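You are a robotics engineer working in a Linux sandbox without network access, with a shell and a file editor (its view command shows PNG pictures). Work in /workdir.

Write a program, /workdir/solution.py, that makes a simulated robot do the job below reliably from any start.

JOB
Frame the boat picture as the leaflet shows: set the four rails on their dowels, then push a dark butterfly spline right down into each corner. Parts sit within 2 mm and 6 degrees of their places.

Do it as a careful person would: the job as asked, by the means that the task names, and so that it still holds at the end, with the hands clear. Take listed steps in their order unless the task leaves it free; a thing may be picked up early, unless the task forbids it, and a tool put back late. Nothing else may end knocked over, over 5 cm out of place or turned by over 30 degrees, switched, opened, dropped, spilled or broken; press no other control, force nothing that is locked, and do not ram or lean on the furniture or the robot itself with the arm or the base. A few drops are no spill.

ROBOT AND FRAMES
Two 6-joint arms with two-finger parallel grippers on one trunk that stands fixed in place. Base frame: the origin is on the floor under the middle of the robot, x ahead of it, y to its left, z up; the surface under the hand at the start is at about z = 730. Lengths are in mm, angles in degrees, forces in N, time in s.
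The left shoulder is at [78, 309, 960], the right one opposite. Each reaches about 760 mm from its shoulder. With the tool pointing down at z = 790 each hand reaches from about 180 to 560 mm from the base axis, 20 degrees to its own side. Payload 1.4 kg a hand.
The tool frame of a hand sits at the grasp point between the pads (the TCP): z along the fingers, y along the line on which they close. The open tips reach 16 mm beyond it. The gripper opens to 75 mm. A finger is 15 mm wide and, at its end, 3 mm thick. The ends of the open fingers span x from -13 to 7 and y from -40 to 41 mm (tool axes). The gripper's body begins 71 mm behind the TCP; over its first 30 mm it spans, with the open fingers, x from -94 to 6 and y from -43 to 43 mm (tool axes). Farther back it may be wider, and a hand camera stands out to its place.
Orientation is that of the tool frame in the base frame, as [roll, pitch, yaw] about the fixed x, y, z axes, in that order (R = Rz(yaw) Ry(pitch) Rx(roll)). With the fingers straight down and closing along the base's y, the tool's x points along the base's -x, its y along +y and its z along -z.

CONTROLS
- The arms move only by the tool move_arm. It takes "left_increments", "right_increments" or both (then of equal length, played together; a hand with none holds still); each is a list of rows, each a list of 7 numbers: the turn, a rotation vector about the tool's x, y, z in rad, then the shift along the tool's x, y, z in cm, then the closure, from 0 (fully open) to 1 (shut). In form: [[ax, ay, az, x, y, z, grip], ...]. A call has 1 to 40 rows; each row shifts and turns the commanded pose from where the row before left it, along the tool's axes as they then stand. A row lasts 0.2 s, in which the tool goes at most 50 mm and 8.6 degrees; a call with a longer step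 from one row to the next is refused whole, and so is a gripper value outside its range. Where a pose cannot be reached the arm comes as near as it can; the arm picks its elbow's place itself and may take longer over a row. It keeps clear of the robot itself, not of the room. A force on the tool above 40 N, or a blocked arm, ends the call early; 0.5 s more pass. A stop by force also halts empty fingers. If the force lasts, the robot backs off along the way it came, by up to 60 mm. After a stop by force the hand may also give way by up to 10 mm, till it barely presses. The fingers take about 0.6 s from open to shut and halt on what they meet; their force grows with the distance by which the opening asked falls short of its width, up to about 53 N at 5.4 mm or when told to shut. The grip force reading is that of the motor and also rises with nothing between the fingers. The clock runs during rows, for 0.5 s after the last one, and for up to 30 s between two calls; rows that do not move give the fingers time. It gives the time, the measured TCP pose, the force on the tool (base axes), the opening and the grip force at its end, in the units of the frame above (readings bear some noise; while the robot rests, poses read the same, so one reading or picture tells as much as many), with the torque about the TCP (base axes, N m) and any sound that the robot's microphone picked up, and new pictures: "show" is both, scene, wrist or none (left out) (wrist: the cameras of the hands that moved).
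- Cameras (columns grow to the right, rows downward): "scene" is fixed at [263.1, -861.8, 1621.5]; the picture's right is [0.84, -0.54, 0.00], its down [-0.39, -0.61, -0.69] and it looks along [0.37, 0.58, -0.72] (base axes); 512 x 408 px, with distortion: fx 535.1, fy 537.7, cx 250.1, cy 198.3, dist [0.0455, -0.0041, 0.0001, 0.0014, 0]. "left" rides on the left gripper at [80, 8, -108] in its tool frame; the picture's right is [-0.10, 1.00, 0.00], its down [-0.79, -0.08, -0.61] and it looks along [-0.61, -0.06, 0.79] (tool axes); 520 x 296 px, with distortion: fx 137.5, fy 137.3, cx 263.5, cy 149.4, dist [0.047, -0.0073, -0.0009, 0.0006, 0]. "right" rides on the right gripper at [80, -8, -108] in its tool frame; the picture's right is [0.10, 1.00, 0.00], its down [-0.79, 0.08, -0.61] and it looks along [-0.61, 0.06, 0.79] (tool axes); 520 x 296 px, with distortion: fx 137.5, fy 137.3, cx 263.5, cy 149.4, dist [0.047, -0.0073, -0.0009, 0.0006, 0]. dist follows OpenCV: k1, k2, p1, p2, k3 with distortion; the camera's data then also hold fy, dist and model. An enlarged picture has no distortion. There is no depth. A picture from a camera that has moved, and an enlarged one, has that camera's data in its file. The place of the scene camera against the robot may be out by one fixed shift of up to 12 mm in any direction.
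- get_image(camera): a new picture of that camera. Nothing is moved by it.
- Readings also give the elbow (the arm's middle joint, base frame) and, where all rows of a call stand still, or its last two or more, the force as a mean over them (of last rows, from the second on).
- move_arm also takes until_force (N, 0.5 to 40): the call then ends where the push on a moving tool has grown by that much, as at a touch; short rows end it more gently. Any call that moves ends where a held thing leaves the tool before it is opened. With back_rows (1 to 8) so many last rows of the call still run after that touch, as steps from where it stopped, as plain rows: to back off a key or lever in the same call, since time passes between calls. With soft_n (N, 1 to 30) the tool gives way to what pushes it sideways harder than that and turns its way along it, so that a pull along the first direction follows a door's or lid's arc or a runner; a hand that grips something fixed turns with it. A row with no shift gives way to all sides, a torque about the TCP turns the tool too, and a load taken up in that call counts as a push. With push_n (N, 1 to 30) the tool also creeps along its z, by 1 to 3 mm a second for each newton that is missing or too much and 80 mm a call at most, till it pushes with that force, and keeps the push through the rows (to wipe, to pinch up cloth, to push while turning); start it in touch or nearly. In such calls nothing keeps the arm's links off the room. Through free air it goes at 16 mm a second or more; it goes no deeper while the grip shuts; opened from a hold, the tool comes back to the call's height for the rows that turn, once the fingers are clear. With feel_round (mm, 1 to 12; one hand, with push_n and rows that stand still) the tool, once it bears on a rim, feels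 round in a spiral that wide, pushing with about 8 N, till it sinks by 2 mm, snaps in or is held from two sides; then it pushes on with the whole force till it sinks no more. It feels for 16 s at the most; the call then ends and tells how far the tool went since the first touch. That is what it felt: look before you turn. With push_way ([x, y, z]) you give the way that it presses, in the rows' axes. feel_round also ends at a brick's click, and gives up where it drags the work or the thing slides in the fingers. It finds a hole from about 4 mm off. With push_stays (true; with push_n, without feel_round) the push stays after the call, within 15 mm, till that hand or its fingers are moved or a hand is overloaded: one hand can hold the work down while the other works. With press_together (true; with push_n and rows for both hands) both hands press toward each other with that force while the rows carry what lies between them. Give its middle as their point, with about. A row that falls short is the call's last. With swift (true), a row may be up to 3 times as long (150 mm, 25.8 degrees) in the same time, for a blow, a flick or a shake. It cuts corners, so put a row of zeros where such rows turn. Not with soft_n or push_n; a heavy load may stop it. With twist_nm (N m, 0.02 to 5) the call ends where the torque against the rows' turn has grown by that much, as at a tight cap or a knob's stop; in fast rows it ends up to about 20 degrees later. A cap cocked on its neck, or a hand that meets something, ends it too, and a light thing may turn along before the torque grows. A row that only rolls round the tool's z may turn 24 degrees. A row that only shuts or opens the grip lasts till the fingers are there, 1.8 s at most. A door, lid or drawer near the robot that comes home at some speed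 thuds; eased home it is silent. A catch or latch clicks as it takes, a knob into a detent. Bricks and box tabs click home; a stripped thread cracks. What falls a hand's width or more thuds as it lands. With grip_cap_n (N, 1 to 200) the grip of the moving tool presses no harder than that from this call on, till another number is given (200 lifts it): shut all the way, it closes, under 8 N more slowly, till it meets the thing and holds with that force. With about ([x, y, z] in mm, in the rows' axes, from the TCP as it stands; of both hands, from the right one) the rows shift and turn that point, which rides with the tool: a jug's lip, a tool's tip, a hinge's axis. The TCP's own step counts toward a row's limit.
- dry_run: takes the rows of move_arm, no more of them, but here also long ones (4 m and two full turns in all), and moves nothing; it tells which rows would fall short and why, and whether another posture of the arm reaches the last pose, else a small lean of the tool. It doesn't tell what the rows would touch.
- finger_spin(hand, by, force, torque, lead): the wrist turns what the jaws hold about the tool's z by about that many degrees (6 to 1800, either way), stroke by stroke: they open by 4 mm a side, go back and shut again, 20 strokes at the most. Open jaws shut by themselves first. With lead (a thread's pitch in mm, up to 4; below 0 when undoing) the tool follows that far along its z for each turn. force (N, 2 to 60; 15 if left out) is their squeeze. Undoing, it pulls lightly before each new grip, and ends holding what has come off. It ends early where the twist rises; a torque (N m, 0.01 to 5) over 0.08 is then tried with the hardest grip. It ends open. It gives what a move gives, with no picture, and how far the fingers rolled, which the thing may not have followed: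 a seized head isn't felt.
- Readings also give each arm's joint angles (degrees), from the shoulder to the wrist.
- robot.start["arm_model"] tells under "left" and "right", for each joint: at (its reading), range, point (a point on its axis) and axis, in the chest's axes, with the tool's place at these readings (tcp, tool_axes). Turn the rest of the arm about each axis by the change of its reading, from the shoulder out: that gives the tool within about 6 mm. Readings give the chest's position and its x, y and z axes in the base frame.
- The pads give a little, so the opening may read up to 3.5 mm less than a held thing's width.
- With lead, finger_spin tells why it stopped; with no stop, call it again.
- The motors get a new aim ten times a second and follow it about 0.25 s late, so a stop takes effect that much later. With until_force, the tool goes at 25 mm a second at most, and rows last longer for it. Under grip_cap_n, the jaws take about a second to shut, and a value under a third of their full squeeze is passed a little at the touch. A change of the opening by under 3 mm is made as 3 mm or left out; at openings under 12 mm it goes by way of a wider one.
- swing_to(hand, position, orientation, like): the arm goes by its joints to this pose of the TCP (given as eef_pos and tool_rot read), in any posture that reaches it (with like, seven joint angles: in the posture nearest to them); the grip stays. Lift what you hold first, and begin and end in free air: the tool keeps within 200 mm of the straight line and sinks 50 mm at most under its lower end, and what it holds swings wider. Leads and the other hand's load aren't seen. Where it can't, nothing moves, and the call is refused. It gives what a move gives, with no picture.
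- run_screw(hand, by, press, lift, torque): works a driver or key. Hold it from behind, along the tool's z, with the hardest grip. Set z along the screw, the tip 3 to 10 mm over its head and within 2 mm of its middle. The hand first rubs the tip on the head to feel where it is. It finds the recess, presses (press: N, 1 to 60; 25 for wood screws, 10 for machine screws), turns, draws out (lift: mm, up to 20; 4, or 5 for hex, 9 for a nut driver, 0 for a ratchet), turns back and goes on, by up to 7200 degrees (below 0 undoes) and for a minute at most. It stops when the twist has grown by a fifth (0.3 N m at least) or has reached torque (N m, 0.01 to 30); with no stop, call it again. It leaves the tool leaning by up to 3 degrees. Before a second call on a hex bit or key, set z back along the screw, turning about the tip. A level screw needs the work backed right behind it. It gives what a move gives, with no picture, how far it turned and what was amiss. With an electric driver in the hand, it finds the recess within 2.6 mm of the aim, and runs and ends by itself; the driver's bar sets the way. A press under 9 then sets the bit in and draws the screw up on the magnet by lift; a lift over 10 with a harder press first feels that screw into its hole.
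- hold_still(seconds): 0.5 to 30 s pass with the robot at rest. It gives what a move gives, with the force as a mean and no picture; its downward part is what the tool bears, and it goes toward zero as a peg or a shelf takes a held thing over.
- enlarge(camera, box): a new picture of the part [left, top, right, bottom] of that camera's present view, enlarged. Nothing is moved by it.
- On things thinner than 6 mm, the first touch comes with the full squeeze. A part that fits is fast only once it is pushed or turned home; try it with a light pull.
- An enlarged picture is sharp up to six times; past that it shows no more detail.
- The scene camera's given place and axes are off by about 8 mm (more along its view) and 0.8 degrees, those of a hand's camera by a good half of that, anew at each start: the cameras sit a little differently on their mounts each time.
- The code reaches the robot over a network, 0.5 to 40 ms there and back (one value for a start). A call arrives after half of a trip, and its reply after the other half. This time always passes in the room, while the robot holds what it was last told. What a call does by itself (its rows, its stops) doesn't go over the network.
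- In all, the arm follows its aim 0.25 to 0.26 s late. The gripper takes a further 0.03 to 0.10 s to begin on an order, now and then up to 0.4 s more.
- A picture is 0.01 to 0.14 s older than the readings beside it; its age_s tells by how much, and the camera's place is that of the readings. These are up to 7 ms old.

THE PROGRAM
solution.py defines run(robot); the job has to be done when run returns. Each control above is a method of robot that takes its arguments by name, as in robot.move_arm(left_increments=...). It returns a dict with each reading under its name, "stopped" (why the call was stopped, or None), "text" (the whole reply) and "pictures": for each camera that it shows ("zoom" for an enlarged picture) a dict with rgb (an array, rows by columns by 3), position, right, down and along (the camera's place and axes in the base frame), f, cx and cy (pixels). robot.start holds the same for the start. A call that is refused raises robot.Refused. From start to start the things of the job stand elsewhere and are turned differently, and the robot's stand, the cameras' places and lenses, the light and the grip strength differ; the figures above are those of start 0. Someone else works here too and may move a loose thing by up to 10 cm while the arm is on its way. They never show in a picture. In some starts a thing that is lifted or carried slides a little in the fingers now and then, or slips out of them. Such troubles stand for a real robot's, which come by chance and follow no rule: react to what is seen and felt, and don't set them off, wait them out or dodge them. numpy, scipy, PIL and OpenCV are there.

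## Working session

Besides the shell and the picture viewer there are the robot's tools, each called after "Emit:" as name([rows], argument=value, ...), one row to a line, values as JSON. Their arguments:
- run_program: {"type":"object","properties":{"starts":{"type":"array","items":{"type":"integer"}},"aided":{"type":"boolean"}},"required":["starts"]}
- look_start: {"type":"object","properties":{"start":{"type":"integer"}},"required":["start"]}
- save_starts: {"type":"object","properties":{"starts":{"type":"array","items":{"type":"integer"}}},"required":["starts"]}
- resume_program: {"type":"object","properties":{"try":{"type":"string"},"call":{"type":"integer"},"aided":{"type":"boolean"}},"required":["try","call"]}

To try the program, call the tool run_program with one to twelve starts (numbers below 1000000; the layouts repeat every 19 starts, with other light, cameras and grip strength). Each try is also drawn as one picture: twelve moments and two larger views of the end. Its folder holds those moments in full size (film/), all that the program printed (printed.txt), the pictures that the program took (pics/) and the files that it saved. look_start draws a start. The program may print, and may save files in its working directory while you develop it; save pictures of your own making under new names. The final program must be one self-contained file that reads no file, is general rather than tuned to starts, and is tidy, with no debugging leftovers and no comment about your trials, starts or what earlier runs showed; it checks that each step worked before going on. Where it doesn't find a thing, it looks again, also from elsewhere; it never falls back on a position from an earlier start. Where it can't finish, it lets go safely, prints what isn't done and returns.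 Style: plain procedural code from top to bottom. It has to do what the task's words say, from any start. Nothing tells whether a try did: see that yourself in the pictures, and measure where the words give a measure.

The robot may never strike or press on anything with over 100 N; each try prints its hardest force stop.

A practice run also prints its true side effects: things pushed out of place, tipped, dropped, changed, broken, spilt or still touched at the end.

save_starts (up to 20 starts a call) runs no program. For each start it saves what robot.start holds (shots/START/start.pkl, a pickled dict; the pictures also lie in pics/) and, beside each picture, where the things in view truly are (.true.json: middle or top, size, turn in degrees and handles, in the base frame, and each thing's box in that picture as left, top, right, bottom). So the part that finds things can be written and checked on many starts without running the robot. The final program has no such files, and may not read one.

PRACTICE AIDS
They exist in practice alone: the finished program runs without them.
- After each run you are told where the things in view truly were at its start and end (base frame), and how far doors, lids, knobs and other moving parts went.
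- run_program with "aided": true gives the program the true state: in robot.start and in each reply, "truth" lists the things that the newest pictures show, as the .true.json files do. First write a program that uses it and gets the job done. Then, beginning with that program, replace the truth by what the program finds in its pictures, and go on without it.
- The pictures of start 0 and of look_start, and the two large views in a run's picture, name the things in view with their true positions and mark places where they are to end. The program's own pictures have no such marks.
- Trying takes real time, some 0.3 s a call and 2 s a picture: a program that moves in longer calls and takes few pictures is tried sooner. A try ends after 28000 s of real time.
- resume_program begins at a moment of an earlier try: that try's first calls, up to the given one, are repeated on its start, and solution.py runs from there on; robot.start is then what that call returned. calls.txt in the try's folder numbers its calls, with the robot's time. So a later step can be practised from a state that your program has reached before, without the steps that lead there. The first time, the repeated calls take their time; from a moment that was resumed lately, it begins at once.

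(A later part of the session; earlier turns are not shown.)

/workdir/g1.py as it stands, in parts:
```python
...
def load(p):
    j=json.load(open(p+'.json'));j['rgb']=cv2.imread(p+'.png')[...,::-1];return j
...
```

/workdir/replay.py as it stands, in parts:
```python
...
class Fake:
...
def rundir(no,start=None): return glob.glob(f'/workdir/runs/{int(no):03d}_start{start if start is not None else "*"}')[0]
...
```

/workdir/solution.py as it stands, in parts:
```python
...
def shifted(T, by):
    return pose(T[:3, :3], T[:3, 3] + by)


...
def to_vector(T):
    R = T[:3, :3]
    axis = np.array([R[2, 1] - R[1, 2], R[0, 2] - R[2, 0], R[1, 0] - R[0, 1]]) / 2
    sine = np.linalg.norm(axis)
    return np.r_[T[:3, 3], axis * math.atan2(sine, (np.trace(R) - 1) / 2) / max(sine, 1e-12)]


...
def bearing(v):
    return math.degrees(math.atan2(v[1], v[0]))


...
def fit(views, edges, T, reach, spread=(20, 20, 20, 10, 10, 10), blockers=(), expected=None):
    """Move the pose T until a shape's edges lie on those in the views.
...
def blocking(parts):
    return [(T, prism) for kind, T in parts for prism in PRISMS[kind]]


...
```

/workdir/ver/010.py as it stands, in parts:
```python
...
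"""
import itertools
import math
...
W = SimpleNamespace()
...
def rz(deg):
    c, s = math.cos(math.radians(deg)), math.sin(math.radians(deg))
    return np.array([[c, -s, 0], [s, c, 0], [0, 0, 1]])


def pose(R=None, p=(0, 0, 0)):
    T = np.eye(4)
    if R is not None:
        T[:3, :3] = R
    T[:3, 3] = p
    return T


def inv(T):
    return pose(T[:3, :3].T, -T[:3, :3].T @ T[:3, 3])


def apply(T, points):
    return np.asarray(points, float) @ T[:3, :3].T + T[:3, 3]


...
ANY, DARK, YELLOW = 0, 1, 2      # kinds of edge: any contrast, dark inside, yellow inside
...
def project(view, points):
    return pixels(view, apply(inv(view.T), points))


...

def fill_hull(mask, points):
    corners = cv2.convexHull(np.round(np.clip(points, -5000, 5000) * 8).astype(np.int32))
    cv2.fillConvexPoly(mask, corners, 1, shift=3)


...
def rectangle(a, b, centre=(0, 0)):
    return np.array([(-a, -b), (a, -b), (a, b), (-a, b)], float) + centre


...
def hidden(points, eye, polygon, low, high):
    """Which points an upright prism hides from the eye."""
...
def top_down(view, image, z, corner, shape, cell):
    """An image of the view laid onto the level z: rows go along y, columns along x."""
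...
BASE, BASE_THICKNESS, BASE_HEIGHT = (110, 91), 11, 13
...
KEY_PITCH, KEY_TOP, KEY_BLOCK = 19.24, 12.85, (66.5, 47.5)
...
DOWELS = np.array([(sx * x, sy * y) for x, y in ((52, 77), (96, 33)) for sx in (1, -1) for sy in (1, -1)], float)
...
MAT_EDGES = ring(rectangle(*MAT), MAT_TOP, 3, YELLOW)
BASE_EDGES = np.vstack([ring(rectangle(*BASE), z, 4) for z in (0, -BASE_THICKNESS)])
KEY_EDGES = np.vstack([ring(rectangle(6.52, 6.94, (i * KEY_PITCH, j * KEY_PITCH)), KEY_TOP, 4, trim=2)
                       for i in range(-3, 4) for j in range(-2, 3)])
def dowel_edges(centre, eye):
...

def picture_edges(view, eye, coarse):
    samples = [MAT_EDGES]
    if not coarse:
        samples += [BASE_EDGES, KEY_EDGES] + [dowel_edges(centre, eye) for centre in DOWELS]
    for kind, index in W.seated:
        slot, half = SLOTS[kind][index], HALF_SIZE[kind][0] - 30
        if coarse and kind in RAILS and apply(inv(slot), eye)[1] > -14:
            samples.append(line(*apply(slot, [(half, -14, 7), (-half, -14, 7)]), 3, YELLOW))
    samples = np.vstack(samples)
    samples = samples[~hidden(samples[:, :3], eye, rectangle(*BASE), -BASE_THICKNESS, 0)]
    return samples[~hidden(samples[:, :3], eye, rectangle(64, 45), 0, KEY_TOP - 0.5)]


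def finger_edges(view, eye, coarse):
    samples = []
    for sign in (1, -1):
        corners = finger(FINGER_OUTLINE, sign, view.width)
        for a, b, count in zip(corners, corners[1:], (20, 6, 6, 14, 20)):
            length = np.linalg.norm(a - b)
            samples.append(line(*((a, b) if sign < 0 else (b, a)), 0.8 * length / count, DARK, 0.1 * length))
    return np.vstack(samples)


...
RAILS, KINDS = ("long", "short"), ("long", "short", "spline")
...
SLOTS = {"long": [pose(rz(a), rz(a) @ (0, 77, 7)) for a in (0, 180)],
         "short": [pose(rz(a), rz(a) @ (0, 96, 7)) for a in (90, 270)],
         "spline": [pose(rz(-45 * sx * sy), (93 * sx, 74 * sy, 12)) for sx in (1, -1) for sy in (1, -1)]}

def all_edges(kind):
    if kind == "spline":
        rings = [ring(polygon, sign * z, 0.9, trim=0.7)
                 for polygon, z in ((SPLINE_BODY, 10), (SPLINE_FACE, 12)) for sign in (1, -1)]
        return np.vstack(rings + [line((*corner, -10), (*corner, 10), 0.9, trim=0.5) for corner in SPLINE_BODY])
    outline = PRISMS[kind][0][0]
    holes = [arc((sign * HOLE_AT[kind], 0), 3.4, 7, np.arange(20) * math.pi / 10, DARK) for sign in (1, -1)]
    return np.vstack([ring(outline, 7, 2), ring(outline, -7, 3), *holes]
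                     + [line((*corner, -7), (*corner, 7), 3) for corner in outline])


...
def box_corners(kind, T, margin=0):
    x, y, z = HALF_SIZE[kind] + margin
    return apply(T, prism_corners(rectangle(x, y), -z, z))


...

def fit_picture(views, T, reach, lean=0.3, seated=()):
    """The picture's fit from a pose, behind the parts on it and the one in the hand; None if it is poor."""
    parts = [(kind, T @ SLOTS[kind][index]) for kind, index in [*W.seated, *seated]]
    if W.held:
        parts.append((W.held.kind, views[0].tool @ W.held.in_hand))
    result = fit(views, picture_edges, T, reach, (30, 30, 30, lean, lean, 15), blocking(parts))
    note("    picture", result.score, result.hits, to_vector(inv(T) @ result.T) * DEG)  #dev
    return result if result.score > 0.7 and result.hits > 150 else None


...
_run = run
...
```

View /workdir/v/a.png

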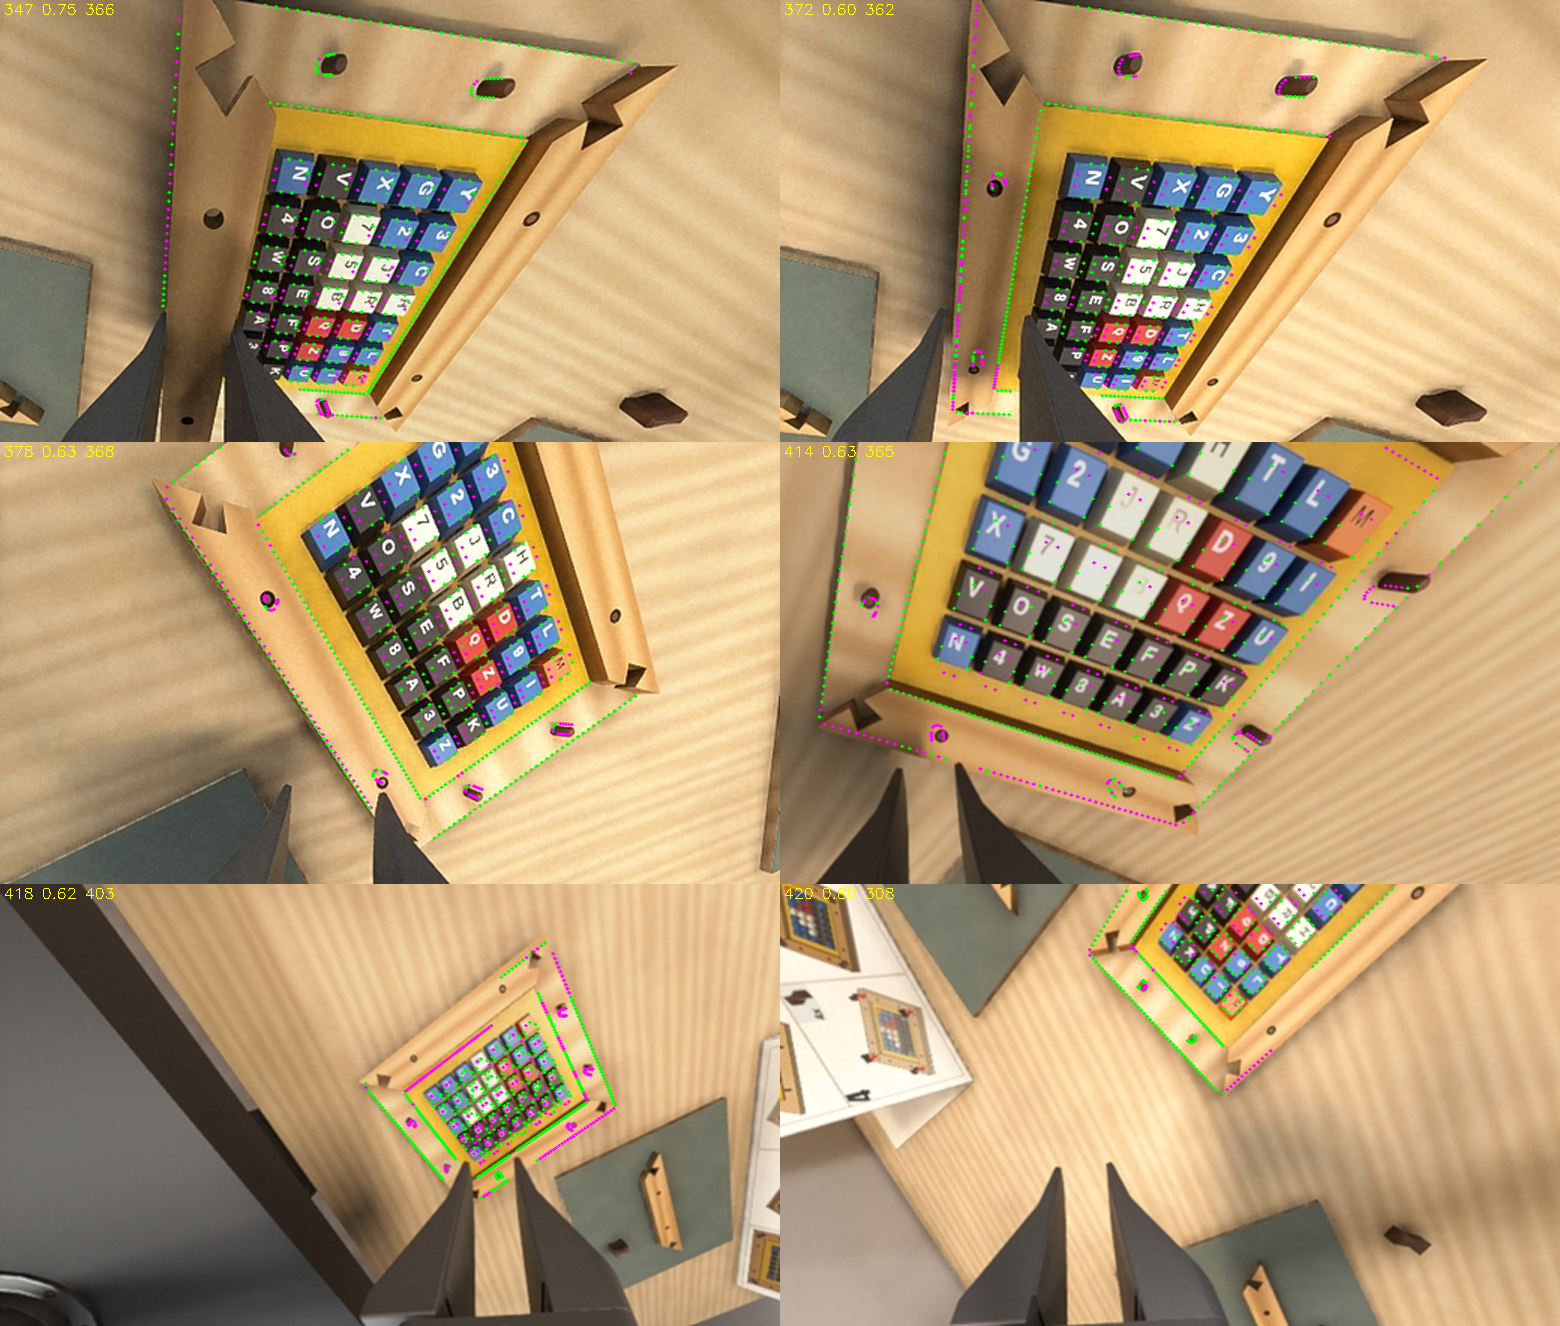

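```bash
cd /workdir && grep -E "settle|shut|pick|set down" runs/010_start4/notes.txt | cut -c1-150 | sed -n '1,140p'
```

```text
89 pick right spline [352.8, -120.3, 743.2] 0.0 38.0 [0.0, -2.5, -16.0, -0.0, -0.0, -90.0]
92       settle [-0.6, -1.6, 26.8] 1.03 [-0.7, -0.6, 27.0] [1.0, 0.3, 1.2]
93       settle [0.4, 1.3, 4.7] 0.33 [-0.4, 2.1, 2.8] [-1.4, 0.3, 2.5]
94       settle [0.1, 0.5, 1.1] 0.38 [-0.8, 1.2, -1.4] [0.2, 1.1, 3.0]
94       settle [0.1, 0.5, 18.1] 0.38 [-0.8, 1.2, 15.6] [0.2, 1.1, 3.0]
95       settle [-0.2, 1.2, 1.9] 0.3 [-1.0, 1.5, -0.7] [-0.8, 0.5, 2.4]
96       settle [-0.7, -0.2, -0.8] 0.47 [-0.9, 0.4, -2.5] [-4.8, -1.7, 1.3]
97       settle [-0.2, 0.7, -0.8] 0.28 [-0.3, 0.5, -1.8] [-0.8, -0.3, 1.0]
98       settle [-0.1, 0.6, -0.5] 0.28 [-0.1, -0.1, -1.1] [-0.1, -0.4, -0.4]
99   shut 21.1 22.0 [-0.2, 0.7, -0.5] [3.7, 2.9, 0.7]
104 set down [340.0, -475.0, 742.0] 0.19
105       settle [-0.8, 0.3, 32.4] 0.73 [-0.0, 0.0, 32.0] [-3.5, 3.3, 1.0]
106       settle [0.5, -0.4, 4.3] 0.16 [1.9, 0.5, 2.8] [-0.8, -0.2, 2.3]
107       settle [0.9, -0.1, 0.2] 0.2 [1.6, 0.9, -1.1] [-0.7, 0.5, 2.2]
107       settle [0.9, -0.1, 9.2] 0.2 [1.6, 0.9, 7.9] [-0.7, 0.5, 2.2]
108       settle [-0.2, 1.0, 0.7] 0.22 [1.1, 1.3, -0.4] [-0.4, -0.1, 2.9]
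115       settle [-1.4, -2.2, 22.6] 0.83 [-1.4, -1.1, 24.2] [4.9, -3.7, -0.3]
116       settle [-1.0, 1.0, 3.9] 0.42 [-0.3, 0.6, 3.8] [6.0, -2.5, 0.0]
117       settle [-0.9, -0.9, 2.8] 0.16 [0.5, -0.4, 0.3] [-8.9, 5.2, 0.8]
118       settle [0.1, -0.9, -0.7] 0.26 [1.3, 0.3, -2.3] [1.7, -1.6, 1.5]
118       settle [0.1, -0.9, 16.3] 0.26 [1.3, 0.3, 14.7] [1.7, -1.6, 1.5]
119       settle [-0.1, -0.5, 3.5] 0.4 [1.2, 0.9, 0.0] [-1.0, 0.8, 1.6]
120       settle [2.5, -1.9, -0.9] 0.45 [1.2, 1.3, -3.1] [-9.5, 5.9, 1.3]
121       settle [-0.7, 0.3, -3.0] 0.35 [-1.0, 3.2, -2.2] [-5.3, 2.5, -0.2]
122       settle [-0.2, 0.6, -1.8] 0.28 [-0.4, 2.9, 0.5] [-2.0, 2.0, -1.0]
124   shut 5.6 6 [-1.9, 1.1, -1.7] [-2.9, 1.8, -0.1]
144       settle [0.6, 2.2, 29.2] 0.92 [-0.6, 1.3, 25.6] [-0.9, 0.8, 1.2]
145       settle [-0.7, 0.1, 1.8] 0.46 [-1.8, -1.4, -0.6] [-2.8, 3.8, 2.5]
146       settle [-1.0, 0.8, -2.8] 0.21 [-1.2, -1.5, -2.2] [4.7, -5.3, -0.9]
147       settle [2.4, -1.8, -0.2] 0.7 [-0.2, -2.2, 0.4] [-5.2, 3.6, 0.0]
148       settle [-0.1, -1.0, 0.7] 0.28 [-2.3, -0.4, 0.5] [-5.2, 4.0, 0.1]
148       settle [-0.1, -1.0, 17.7] 0.28 [-2.3, -0.4, 17.5] [-5.2, 4.0, 0.1]
149       settle [-2.3, 0.1, 4.2] 0.58 [-2.5, 0.1, 1.7] [-4.3, 4.1, 1.1]
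150       settle [-2.4, 0.8, -2.0] 0.37 [-0.6, -0.1, -2.1] [5.9, -5.4, 0.3]
151       settle [2.4, -2.5, 1.6] 0.8 [1.6, -0.9, -0.3] [-6.8, 6.3, 1.4]
152       settle [-2.1, 1.0, -1.6] 0.15 [-0.5, 1.4, -1.7] [6.5, -6.2, 0.4]
154   shut 5.3 6 [2.1, -1.8, 1.2] [-0.9, 0.3, 1.3]
172       settle [-4.5, -2.5, 27.5] 0.83 [-3.3, -0.6, 25.4] [-8.1, 4.3, 1.1]
173       settle [0.1, -2.0, 3.7] 0.35 [0.7, 1.0, 0.7] [0.6, -0.5, 2.5]
174       settle [1.2, -0.2, 0.7] 0.39 [0.7, 2.7, -2.6] [0.5, 0.2, 3.1]
174       settle [1.2, -0.2, 17.7] 0.39 [0.7, 2.7, 14.4] [0.5, 0.2, 3.1]
175       settle [0.0, 1.2, 1.6] 0.32 [-0.5, 2.7, -1.6] [0.7, -0.7, 2.0]
176       settle [1.6, -0.3, -1.2] 0.39 [-0.6, 1.6, -3.0] [-6.6, 4.1, 1.2]
177       settle [-0.7, 0.4, -2.1] 0.29 [-2.0, 2.0, -1.9] [2.5, -1.2, -0.1]
178       settle [-0.7, 0.6, -1.7] 0.31 [-1.3, 1.6, -0.0] [2.6, -1.8, -1.2]
180   shut 5.3 6 [1.4, -0.6, 3.5] [-3.2, 2.6, 2.3]
210 pick left long [628.7, 379.6, 745.9] 17.4 38.0 [-9.5, -2.1, -14.7, -10.0, -0.0, -0.0]
214       settle [-0.5, 1.0, 25.5] 0.48 [0.4, 0.5, 24.8] [-8.5, -1.1, 0.8]
215       settle [0.5, -1.3, 4.7] 0.31 [0.7, -0.9, 1.9] [-0.6, 0.4, 2.2]
216       settle [-2.3, -0.7, -4.1] 0.73 [0.3, 0.1, -2.4] [7.4, 0.9, 0.3]
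217       settle [-0.5, -0.3, -3.0] 0.21 [2.3, 0.7, 1.3] [10.6, 0.5, -2.1]
218       settle [3.7, 0.3, 1.6] 0.89 [2.7, 1.1, 4.0] [9.2, -0.4, -1.6]
219       settle [-2.8, -0.2, 16.0] 0.48 [-0.6, 1.0, 19.6] [-0.3, -0.4, -1.6]
220       settle [0.2, -0.1, 6.9] 0.33 [1.9, 0.7, 5.2] [-10.2, -0.8, 0.7]
221       settle [-0.2, -0.8, -1.3] 0.32 [1.8, 0.6, -1.0] [-4.5, -0.4, -0.8]
222       settle [-0.1, -0.8, -1.3] 0.29 [2.0, 1.3, 0.2] [-4.6, -0.3, -0.5]
223       settle [1.0, -0.4, -0.0] 0.25 [2.1, 2.0, 1.4] [-5.1, 0.2, 0.4]
225   shut 27.0 28.0 [3.0, 0.7, 3.2] [-10.2, 0.1, 0.5]
232 set down [280.0, 400.0, 737.0] 0.06
233       settle [1.1, 0.8, 32.1] 0.86 [-0.0, 0.0, 32.0] [-3.2, -2.7, 0.7]
234       settle [-1.5, -1.9, 4.9] 0.59 [-0.7, -1.9, 3.3] [-0.3, -0.9, 2.1]
235       settle [-0.5, -0.8, -0.1] 0.37 [0.9, -0.4, -1.1] [-1.7, -2.1, 0.9]
235       settle [-0.5, -0.8, 8.9] 0.37 [0.9, -0.4, 7.9] [-1.7, -2.1, 0.9]
236       settle [0.5, 0.1, 1.3] 0.36 [1.6, 0.0, -0.1] [-0.8, -0.3, 1.7]
242 pick left long [280.3, 397.6, 738.0] 0.0 44.0 [-2.5, -0.0, -12.7, -0.0, -0.0, -0.0]
246       settle [-1.6, -1.2, 27.3] 0.69 [-0.3, 1.0, 25.8] [-0.2, 1.1, 2.0]
247       settle [0.1, -0.6, 2.4] 0.3 [1.2, 1.5, 1.4] [-0.5, -0.2, 2.5]
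248       settle [0.3, -0.3, 0.3] 0.25 [1.2, 2.0, -0.7] [0.5, -0.1, 2.3]
248       settle [0.3, -0.3, 17.3] 0.25 [1.2, 2.0, 16.3] [0.5, -0.1, 2.3]
249       settle [0.3, -0.8, 1.0] 0.33 [0.9, 2.1, 0.8] [-3.2, 0.2, 1.6]
250       settle [0.3, -0.4, 0.0] 0.27 [0.7, 2.8, -0.1] [-2.3, -0.5, 2.8]
251   shut 27.0 28.0 [0.2, 0.0, 0.1] [0.8, 0.0, 3.1]
281 pick right long [625.5, -237.4, 745.2] 28.5 38.0 [70.1, 2.1, -14.7, 10.0, -0.3, 0.0]
285       settle [-1.1, -4.7, 27.6] 1.18 [0.3, -3.2, 25.5] [2.3, 0.1, 0.9]
286       settle [0.1, 0.2, 4.5] 0.36 [1.5, 2.3, 0.8] [-9.2, -0.7, 1.1]
287       settle [-2.2, 0.4, -6.0] 0.43 [1.4, 2.4, -3.2] [12.3, 0.3, -2.0]
292 pick right long [625.7, -236.1, 746.5] 15.0 44.0 [-2.5, 2.1, -14.7, 0.2, 15.7, -179.3]
296       settle [-1.0, 0.8, 29.9] 0.71 [0.6, 2.5, 26.8] [2.8, -0.2, 1.1]
297       settle [0.3, 0.3, 4.7] 0.18 [1.7, 3.1, -0.2] [-1.2, 0.0, 2.4]
298       settle [-0.8, 0.2, -1.4] 0.4 [1.4, 3.1, -4.4] [2.2, -0.2, 0.8]
299       settle [-1.5, 0.7, -5.2] 0.41 [2.2, 2.9, -3.2] [10.7, 0.8, -1.5]
304 pick right long [625.5, -234.5, 746.3] 15.0 44.0 [-2.4, 2.1, -14.7, 0.4, 15.7, -179.3]
308       settle [-3.8, 2.5, 26.2] 1.18 [-0.9, 4.6, 27.4] [-3.2, 0.2, -0.2]
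309       settle [0.4, 0.7, 4.8] 0.09 [2.8, 3.6, 3.8] [-5.4, -0.6, -0.2]
310       settle [0.1, 1.0, -0.2] 0.1 [2.4, 3.1, -0.6] [5.0, -0.5, 1.0]
310       settle [0.1, 1.0, 16.8] 0.1 [2.4, 3.1, 16.4] [5.0, -0.5, 1.0]
311       settle [0.7, 1.4, 4.7] 0.24 [2.5, 3.0, 1.3] [-8.7, -0.2, 2.3]
312       settle [1.2, 0.6, 1.1] 0.43 [1.9, 2.0, -3.0] [0.5, 0.8, 0.8]
313       settle [-0.0, 1.0, -1.0] 0.49 [0.9, 1.5, -4.0] [9.8, 0.1, 2.8]
314       settle [3.3, 1.2, 1.3] 0.49 [0.9, 0.5, -3.1] [-11.0, -0.4, 1.9]
316   shut 27.3 28.0 [-2.5, 1.0, -0.9] [9.8, 0.4, 2.0]
323 set down [280.0, -375.0, 737.7] 3.09
324       settle [-2.1, -0.5, 31.6] 0.89 [0.0, -0.0, 32.0] [1.8, -0.2, -1.2]
325       settle [0.3, 0.3, 4.5] 0.36 [2.9, 1.5, 3.6] [-0.8, 0.1, 1.2]
326       settle [0.5, 1.0, 0.3] 0.47 [2.7, 1.4, -0.5] [-2.2, 1.3, 1.2]
326       settle [0.5, 1.0, 9.3] 0.47 [2.7, 1.4, 8.5] [-2.2, 1.3, 1.2]
327       settle [0.8, 0.5, 1.0] 0.36 [2.5, 0.8, 0.1] [1.1, 0.2, 2.3]
333 pick right long [280.2, -374.0, 737.4] 0.0 44.0 [2.7, 0.0, -12.7, -0.0, -0.9, 0.0]
337       settle [-2.4, 1.0, 28.0] 0.73 [-1.6, -1.0, 26.0] [-0.2, -0.7, 1.7]
338       settle [-0.5, 0.8, 3.2] 0.36 [0.9, -1.1, 0.8] [-1.4, 0.1, 1.6]
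339       settle [0.5, 0.3, 0.4] 0.19 [1.4, -1.7, -2.0] [-1.6, 0.0, 2.1]
339       settle [0.5, 0.3, 17.4] 0.19 [1.4, -1.7, 15.0] [-1.6, 0.0, 2.1]
340       settle [0.8, 0.2, 2.1] 0.49 [1.2, -1.6, -0.7] [-0.4, -0.8, 3.2]
341       settle [0.5, 0.1, -0.5] 0.32 [0.5, -1.8, -2.6] [-2.0, -0.5, 1.4]
342   shut 27.0 28.0 [-0.4, -0.5, -0.6] [3.4, 0.4, 1.3]
```

```bash
cd /workdir && python3 - <<'E'
import re
def sub(f,a,b):
    s=open(f).read(); assert s.count(a)==1,(f,a,s.count(a)); open(f,'w').write(s.replace(a,b))
s=open('src/d_shapes.py').read()
a=s.index('def picture_edges'); b=s.index('def finger_edges')
s=s[:a]+'''def picture_edges(view, eye, coarse):
    """The edges of the picture and of the rails that sit on it."""
    mat, samples = MAT_EDGES.copy(), []
    if not coarse:
        samples += [BASE_EDGES, KEY_EDGES] + [dowel_edges(centre, eye) for centre in DOWELS]
    for kind, index in W.seated:
        if kind in RAILS:
            slot, rail = SLOTS[kind][index], all_edges(kind)
            rail = rail[(rail[:, 2] > -7) | (rail[:, 1] > -13)]
            samples.append(np.c_[apply(slot, rail[:, :3]), rail[:, 3:6] @ slot[:3, :3].T, rail[:, 6]])
            mat[apply(inv(slot), mat[:, :3])[:, 1] > -14.5, 6] = ANY
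    samples = np.vstack([mat, *samples])
    samples = samples[~hidden(samples[:, :3], eye, rectangle(*BASE), -BASE_THICKNESS, 0)]
    return samples[~hidden(samples[:, :3], eye, rectangle(64, 45), 0, KEY_TOP - 0.5)]


'''+s[b:]
s=s.replace("def all_edges(kind):","@functools.cache\ndef all_edges(kind):")
open('src/d_shapes.py','w').write(s)
sub('src/a_head.py',"import itertools","import functools\nimport itertools")
sub('src/e_look.py','''def fit_picture(views''','''def key_layer(view, T, margin):
    """The contrast on the level of the keys' tops, laid out in the frame of a picture at T."""
    half, free = np.add(KEY_BLOCK, margin + 0.5).astype(int), 1 - view.covered
    if W.held:
        free = 1 - view.covered
        fill_hull(free, project(view, box_corners(W.held.kind, view.tool @ W.held.in_hand, 1)), 0)
    image = np.dstack([np.log(view.rgb + np.float32(20)), np.ones_like(free)]) * free[..., None]
    local = SimpleNamespace(f=view.f, centre=view.centre, T=inv(T) @ view.T)
    laid = top_down(local, image, KEY_TOP, -half, tuple(2 * half[::-1] + 1), 1)
    fine, wide = (cv2.GaussianBlur(laid, (0, 0), sigma) + 1e-6 for sigma in (0.7, 6))
    return (fine[..., :3] / fine[..., 3:] - wide[..., :3] / wide[..., 3:]) * (fine[..., 3:] > 0.9)


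def learn_keys(view, T):
    """Remember how the keys' tops look; unlike the mat's rim, they look the same with the rails on."""
    layer = key_layer(view, T, 0)
    rows, columns = (abs((np.arange(n) - n // 2 + KEY_PITCH / 2) % KEY_PITCH - KEY_PITCH / 2) < 6
                     for n in layer.shape[:2])
    W.keys = layer * (rows[:, None] & columns)[..., None]


def match_keys(view, T, margin=24):
    """The pose near T at which the keys in a view best match the remembered ones."""
    found = []
    for yaw in range(-6, 7, 2):
        turned = T @ pose(rz(yaw))
        _, match, _, at = cv2.minMaxLoc(cv2.matchTemplate(key_layer(view, turned, margin), W.keys, cv2.TM_CCORR))
        found.append((match, turned @ pose(None, (at[0] - margin, at[1] - margin, 0))))
    return max(found, key=lambda entry: entry[0])[1]


def fit_picture(views''')
sub('src/e_look.py',"""    half, free = np.add(KEY_BLOCK, margin + 0.5).astype(int), 1 - view.covered
    if W.held:
        free = 1 - view.covered
""","""    half, free = np.add(KEY_BLOCK, margin + 0.5).astype(int), 1 - view.covered
    if W.held:
""")
sub('src/c_cam.py',"def fill_hull(mask, points):","def fill_hull(mask, points, value=1):")
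sub('src/c_cam.py',"cv2.fillConvexPoly(mask, corners, 1, shift=3)","cv2.fillConvexPoly(mask, corners, value, shift=3)")
E
sh mk.sh
cat > q2.py <<'E'
# collect every picture view of run 10 with the state it was taken in
from rp import *
import copy
import rp
d=rundir(10,4)
sp=importlib.util.spec_from_file_location('old','/workdir/ver/010.py');S=importlib.util.module_from_spec(sp);sp.loader.exec_module(S)
r=Fake(d);out=[];fp=S.fit_picture
def spy(views,T,reach,lean=0.3,seated=()):
    res=fp(views,T,reach,lean,seated)
    out.append(dict(call=r.i,views=[vars(v).copy() for v in views],T=T,reach=reach,res=res and (res.T,res.score),seated=set(S.W.seated),held=S.W.held and vars(copy.deepcopy(S.W.held)),pic=S.W.picture,wood=dict(S.W.wood)))
    return res
S.fit_picture=spy
try: S._run(r)
except End as e: print(e)
pickle.dump(out,open('/tmp/pv10.pkl','wb'))
print([(o['call'],o['reach']) for o in out])
E
python3 q2.py
```

```text
[('long', 0)]
[(29, 12), (31, 12), (33, 12), (35, 12), (37, 12), (39, 12), (41, 12), (44, 12), (46, 12), (48, 12), (49, 12), (51, 12), (53, 12), (55, 12), (57, 12), (115, 7), (139, 12), (144, 7), (167, 12), (172, 7), (187, 12), (191, 12), (193, 12), (195, 12), (197, 12), (200, 12), (202, 12), (204, 12), (206, 12), (256, 7), (261, 2.4), (264, 2.4), (267, 2.4), (270, 2.4), (275, 7), (275, 12), (277, 2.4), (347, 7), (347, 12), (352, 2.4), (355, 2.4), (358, 2.4), (361, 2.4), (364, 2.4), (367, 2.4), (372, 7), (372, 12), (374, 7), (374, 12), (376, 2.4), (378, 7), (378, 12), (380, 7), (380, 12), (414, 7), (414, 12), (416, 12), (418, 12), (420, 12), (425, 7), (425, 12), (427, 12), (429, 12), (431, 12), (436, 7), (436, 12), (438, 12), (440, 12), (442, 12)]
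```

```bash
cd /workdir && cat > q3.py <<'E'
import solution as S, pickle, numpy as np, time, cv2
from types import SimpleNamespace as N
O=pickle.load(open('/tmp/pv10.pkl','rb'));W=S.W
W.robot=N();W.held=None;W.seated=set()
o=O[1];v=N(**o['views'][0]);S.learn_keys(v,o['res'][0])
cv2.imwrite('v/k.png',cv2.resize(np.clip(128+100*W.keys[...,::-1],0,255).astype(np.uint8),None,fx=5,fy=5))
rng=np.random.default_rng(0)
for o in O[2:]:
    W.seated=set(o['seated']);W.held=o['held'] and N(**o['held']);W.wood=o['wood'];W.picture=o['pic']
    if o['call']>=275:W.seated.add(('long',0))
    if o['call']>=372:W.seated.add(('long',1))
    vs=[N(**v) for v in o['views']]
    t=time.time()
    g=S.shifted(o['T']@S.pose(S.rz(rng.uniform(-3,3))),np.r_[rng.uniform(-12,12,2),0])
    k=S.match_keys(vs[0],g);t1=time.time()-t
    parts=[(kind,k@S.SLOTS[kind][i]) for kind,i in W.seated]
    if W.held: parts.append((W.held.kind,vs[0].tool@W.held.in_hand))
    r=S.fit(vs,S.picture_edges,k,2.4,(30,30,30,.3,.3,15),S.blocking(parts))
    print(o['call'],o['reach'],'old',o['res'] and round(o['res'][1],2),'new',round(r.score,2),r.hits,S.to_vector(S.inv(k)@r.T)*S.DEG,r.T[:3,3],round(S.bearing(r.T[:,0]),1),round(t1,2),round(time.time()-t,2))
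E
python3 q3.py
```

```text
33 12 old 0.92 new 0.92 688 [-0.3  0.  -0.6 -0.1 -0.2  0.4] [611.6  91.9 742.4] 9.2 0.06 0.09
35 12 old 0.91 new 0.91 758 [ 0.8 -0.2 -1.   0.  -0.1  0.7] [613.   94.2 742. ] 9.8 0.06 0.08
37 12 old 0.86 new 0.85 699 [-0.7  0.5  0.6 -0.1 -0.1 -0.8] [613.   93.7 743.6] 9.9 0.06 0.08
39 12 old 0.92 new 0.92 711 [-0.1 -0.3  0.2 -0.1  0.1 -0.8] [612.2  93.3 743.2] 9.8 0.06 0.08
41 12 old 0.88 new 0.87 736 [-0.1  0.8  0.4 -0.2  0.2 -0.5] [610.1  90.2 743.4] 9.7 0.05 0.07
44 12 old 0.92 new 0.53 423 [-2.6  0.2  4.8  0.4 -0.4 -0.2] [614.3  90.9 747.8] 7.9 0.05 0.07
46 12 old 0.92 new 0.92 777 [ 0.  -4.4  2.6  0.4 -0.2 -1.1] [610.7  88.9 745.6] 9.7 0.06 0.08
48 12 old None new 0.89 761 [-2.9 -2.7  1.9  0.2 -0.1 -0.7] [611.9  86.7 744.9] 9.0 0.06 0.08
49 12 old None new 0.87 747 [-2.2 -1.9  1.1  0.1  0.   0.4] [611.2  86.2 744.1] 9.1 0.06 0.08
51 12 old 0.92 new 0.92 763 [-1.1 -0.1  1.   0.1 -0.2  0.3] [611.1  88.7 744. ] 9.2 0.06 0.08
53 12 old 0.91 new 0.91 725 [-2.5 -2.3  1.5  0.1 -0.2  0.4] [609.8  88.4 744.5] 9.5 0.06 0.09
55 12 old 0.88 new 0.88 743 [-2.6  0.6  1.3  0.2 -0.  -0.4] [611.3  83.9 744.3] 8.9 0.06 0.09
57 12 old 0.95 new 0.95 745 [ 0.2  0.5 -1.1 -0.2  0.1 -0.3] [609.2  88.  741.9] 9.6 0.06 0.09
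115 7 old 0.9 new 0.9 637 [-1.5 -0.2  0.8 -0.1 -0.  -0.9] [611.8  88.4 743.8] 9.6 0.06 0.08
139 12 old 0.91 new 0.91 688 [ 0.5 -0.1  0.2  0.1 -0.  -0.6] [491.5  50.  743.2] 16.0 0.06 0.08
144 7 old 0.9 new 0.9 665 [ 0.6  0.  -0.6 -0.1  0.3 -0.3] [491.1  48.4 742.4] 16.0 0.06 0.09
167 12 old 0.91 new 0.88 609 [-0.4  0.3  1.1  0.2  0.4  0.7] [357.8  -0.6 744.1] 16.2 0.06 0.08
172 7 old 0.96 new 0.96 645 [-0.1 -0.1 -0.4  0.2  0.1 -0.1] [361.6   0.  742.6] 16.6 0.06 0.09
187 12 old 0.91 new 0.88 596 [-0.4 -0.1  0.2  0.2  0.3  1.2] [375.9   5.1 743.2] 14.3 0.06 0.08
191 12 old 0.92 new 0.92 636 [0.2 0.1 0.1 0.2 0.3 0.5] [374.7   4.3 743.1] 14.3 0.07 0.09
193 12 old 0.89 new 0.9 736 [ 1.  -0.2 -1.8  0.1  0.1  0.8] [377.7   3.8 741.2] 14.3 0.06 0.08
195 12 old 0.9 new 0.9 609 [ 0.   0.2  0.4  0.2  0.4 -0.2] [375.7   4.8 743.4] 14.3 0.05 0.07
197 12 old 0.92 new 0.89 593 [-0.2 -0.3 -0.2  0.2  0.2 -0.1] [376.4   3.5 742.8] 14.1 0.05 0.07
200 12 old 0.95 new 0.95 698 [-0.4 -0.3 -0.1 -0.   0.3  0.6] [375.6   1.9 742.9] 14.2 0.06 0.08
202 12 old 0.93 new 0.93 669 [-0.5  0.2 -0.3 -0.1  0.7  0.7] [373.7   3.6 742.7] 14.3 0.06 0.09
204 12 old 0.92 new 0.92 792 [ 0.2  0.6 -0.7 -0.   0.1  0.4] [376.9   5.7 742.3] 14.0 0.06 0.08
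206 12 old 0.95 new 0.95 678 [-0.4 -0.5 -1.1 -0.2  0.4 -0.6] [376.    1.3 741.9] 14.1 0.06 0.08
256 7 old 0.92 new 0.92 477 [ 0.7 -0.4 -0.6  0.3  0.2  0.1] [377.2   3.9 742.4] 14.1 0.06 0.09
261 2.4 old 0.97 new 0.31 64 [-0.1 -0.1  0.2 -0.   0.1 -1. ] [379.2   3.5 742.6] 16.6 0.07 0.12
264 2.4 old 0.98 new 0.98 193 [ 0.6  0.3 -0.4  0.2  0.2 -0.5] [378.    4.9 742.7] 14.4 0.07 0.12
267 2.4 old 0.96 new 0.96 173 [ 0.3  1.  -0.1  0.2  0.2 -0.6] [378.2   4.8 742.8] 14.3 0.06 0.11
270 2.4 old 0.96 new 0.64 117 [-0.5 -0.7 -0.1 -0.1  0.2 -2.2] [378.6   2.4 743. ] 14.2 0.06 0.12
275 7 old 0.81 new 0.93 747 [-0.7  0.4  0.7  0.1  0.2  0.1] [377.7   4.4 743.8] 14.3 0.06 0.09
275 12 old 0.73 new 0.93 854 [-0.3  1.2  1.   0.1  0.3  0.3] [377.6   4.5 744. ] 14.3 0.06 0.1
277 2.4 old 0.93 new 0.78 293 [ 1.9 -1.  -1.2  0.2  0.1  2.4] [377.3   4.7 742.7] 14.4 0.06 0.14
347 7 old 0.75 new 0.94 428 [ 1.2  0.8 -2.1 -0.   0.2 -0.2] [377.4   3.4 741.8] 14.1 0.07 0.09
347 12 old None new 0.95 512 [ 0.2  0.8 -1.1 -0.1  0.1  0.9] [377.4   3.4 741.9] 14.1 0.06 0.08
352 2.4 old 0.91 new 0.91 250 [ 0.5  0.1 -0.1 -0.3 -0.1  0.7] [378.7   2.4 741.7] 14.0 0.06 0.13
355 2.4 old 0.88 new 0.94 218 [ 0.6 -0.  -0.3 -0.1  0.1  0.4] [379.    2.4 741.7] 13.9 0.06 0.14
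358 2.4 old 0.91 new 0.92 186 [-0.2  0.8  0.  -0.   0.1  0.7] [378.2   3.  741.9] 14.0 0.06 0.13
361 2.4 old 0.86 new 0.9 180 [-0.3  0.5  0.4  0.   0.1  0.8] [378.8   2.9 742.4] 13.9 0.06 0.14
364 2.4 old 0.88 new 0.93 199 [-0.  -0.2  0.3 -0.   0.1 -0.3] [378.6   3.1 742.7] 14.0 0.06 0.14
367 2.4 old 0.9 new 0.91 184 [ 0.   0.3  0.2  0.1  0.1 -0.1] [377.8   4.1 742.9] 14.2 0.06 0.14
372 7 old None new 0.95 1115 [-0.4 -0.6  0.3  0.1 -0.1 -0.7] [377.7   4.2 743.1] 14.2 0.07 0.11
372 12 old None new 0.97 1130 [ 0.1 -0.4  0.1  0.1 -0.   0.3] [377.7   4.2 743.1] 14.2 0.06 0.11
374 7 old 0.8 new 0.94 705 [-0.2  0.4  0.3 -0.   0.1  0.6] [375.9   3.1 743.2] 14.2 0.06 0.11
374 12 old None new 0.94 688 [ 0.3 -0.4  0.2 -0.   0.2 -0.5] [375.9   3.1 743.2] 14.2 0.07 0.12
376 2.4 old None new 0.22 119 [ 0.3 -0.8 -0.2  0.   0.3 -1.7] [379.8 -13.6 742.6] 15.2 0.06 0.14
378 7 old None new 0.93 865 [0.1 0.2 0.4 0.1 0.1 0.2] [377.    2.9 743.2] 13.9 0.05 0.09
378 12 old None new 0.87 917 [-0.2 -0.5  0.2  0.1  0.2  0. ] [377.    2.9 743.2] 13.9 0.06 0.11
380 7 old None new 0.88 713 [ 0.2  0.3  0.2 -0.1  0.   0.9] [375.4   3.5 743.1] 14.3 0.06 0.1
380 12 old None new 0.88 754 [-0.2  0.5  0.1 -0.1  0.  -0.7] [375.4   3.6 743.1] 14.3 0.06 0.1
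414 7 old None new 0.9 710 [ 0.4  0.1 -0.1 -0.   0.  -0.8] [378.7   4.  742.8] 14.2 0.06 0.11
414 12 old None new 0.91 696 [-0.1  0.2 -0.2 -0.   0.1  0.8] [378.7   4.  742.8] 14.2 0.06 0.11
416 12 old None new 0.89 904 [-0.  -0.4  1.1  0.1 -0.2  0. ] [375.5   2.7 744.1] 14.0 0.06 0.09
418 12 old None new 0.92 968 [ 0.5 -0.3  0.1  0.  -0.1 -0.4] [377.5   3.5 743.1] 14.5 0.06 0.09
420 12 old 0.8 new 0.94 638 [-0.1  0.2  0.4 -0.3  0.  -0. ] [378.4   3.1 743.4] 14.2 0.07 0.09
425 7 old None new 0.91 725 [-0.  -0.3 -0.  -0.1  0.  -0.8] [378.4   3.3 743. ] 14.0 0.06 0.11
425 12 old None new 0.89 730 [ 0.5  0.1 -0.  -0.1  0.  -0.3] [378.4   3.3 743. ] 14.0 0.07 0.12
427 12 old None new 0.92 883 [-0.2 -0.2  1.3  0.2 -0.2 -0.6] [376.2   4.  744.3] 14.1 0.07 0.1
429 12 old None new 0.93 1014 [ 0.4  0.2  0.4  0.1 -0.1 -0.2] [376.4   2.  743.4] 14.0 0.07 0.1
431 12 old 0.81 new 0.95 686 [-0.2 -0.9  0.1 -0.3  0.   1.2] [378.1   3.7 743.1] 14.2 0.05 0.08
436 7 old None new 0.91 715 [-0.2  0.4  0.   0.   0.   0.9] [378.1   3.4 743. ] 14.0 0.05 0.1
436 12 old None new 0.91 728 [ 0.4 -0.1  0.   0.   0.  -0.5] [378.1   3.4 743. ] 14.0 0.06 0.11
438 12 old None new 0.89 864 [ 0.2  0.   0.8  0.1 -0.2 -0.2] [375.6   3.1 743.8] 13.9 0.06 0.09
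440 12 old None new 0.92 995 [ 0.5  0.4 -0.2  0.1 -0.1  0. ] [377.8   3.3 742.8] 14.4 0.06 0.09
442 12 old 0.83 new 0.94 503 [-0.2 -0.  -0.6 -0.2  0.  -0.6] [378.2   4.2 742.4] 14.3 0.06 0.09
```

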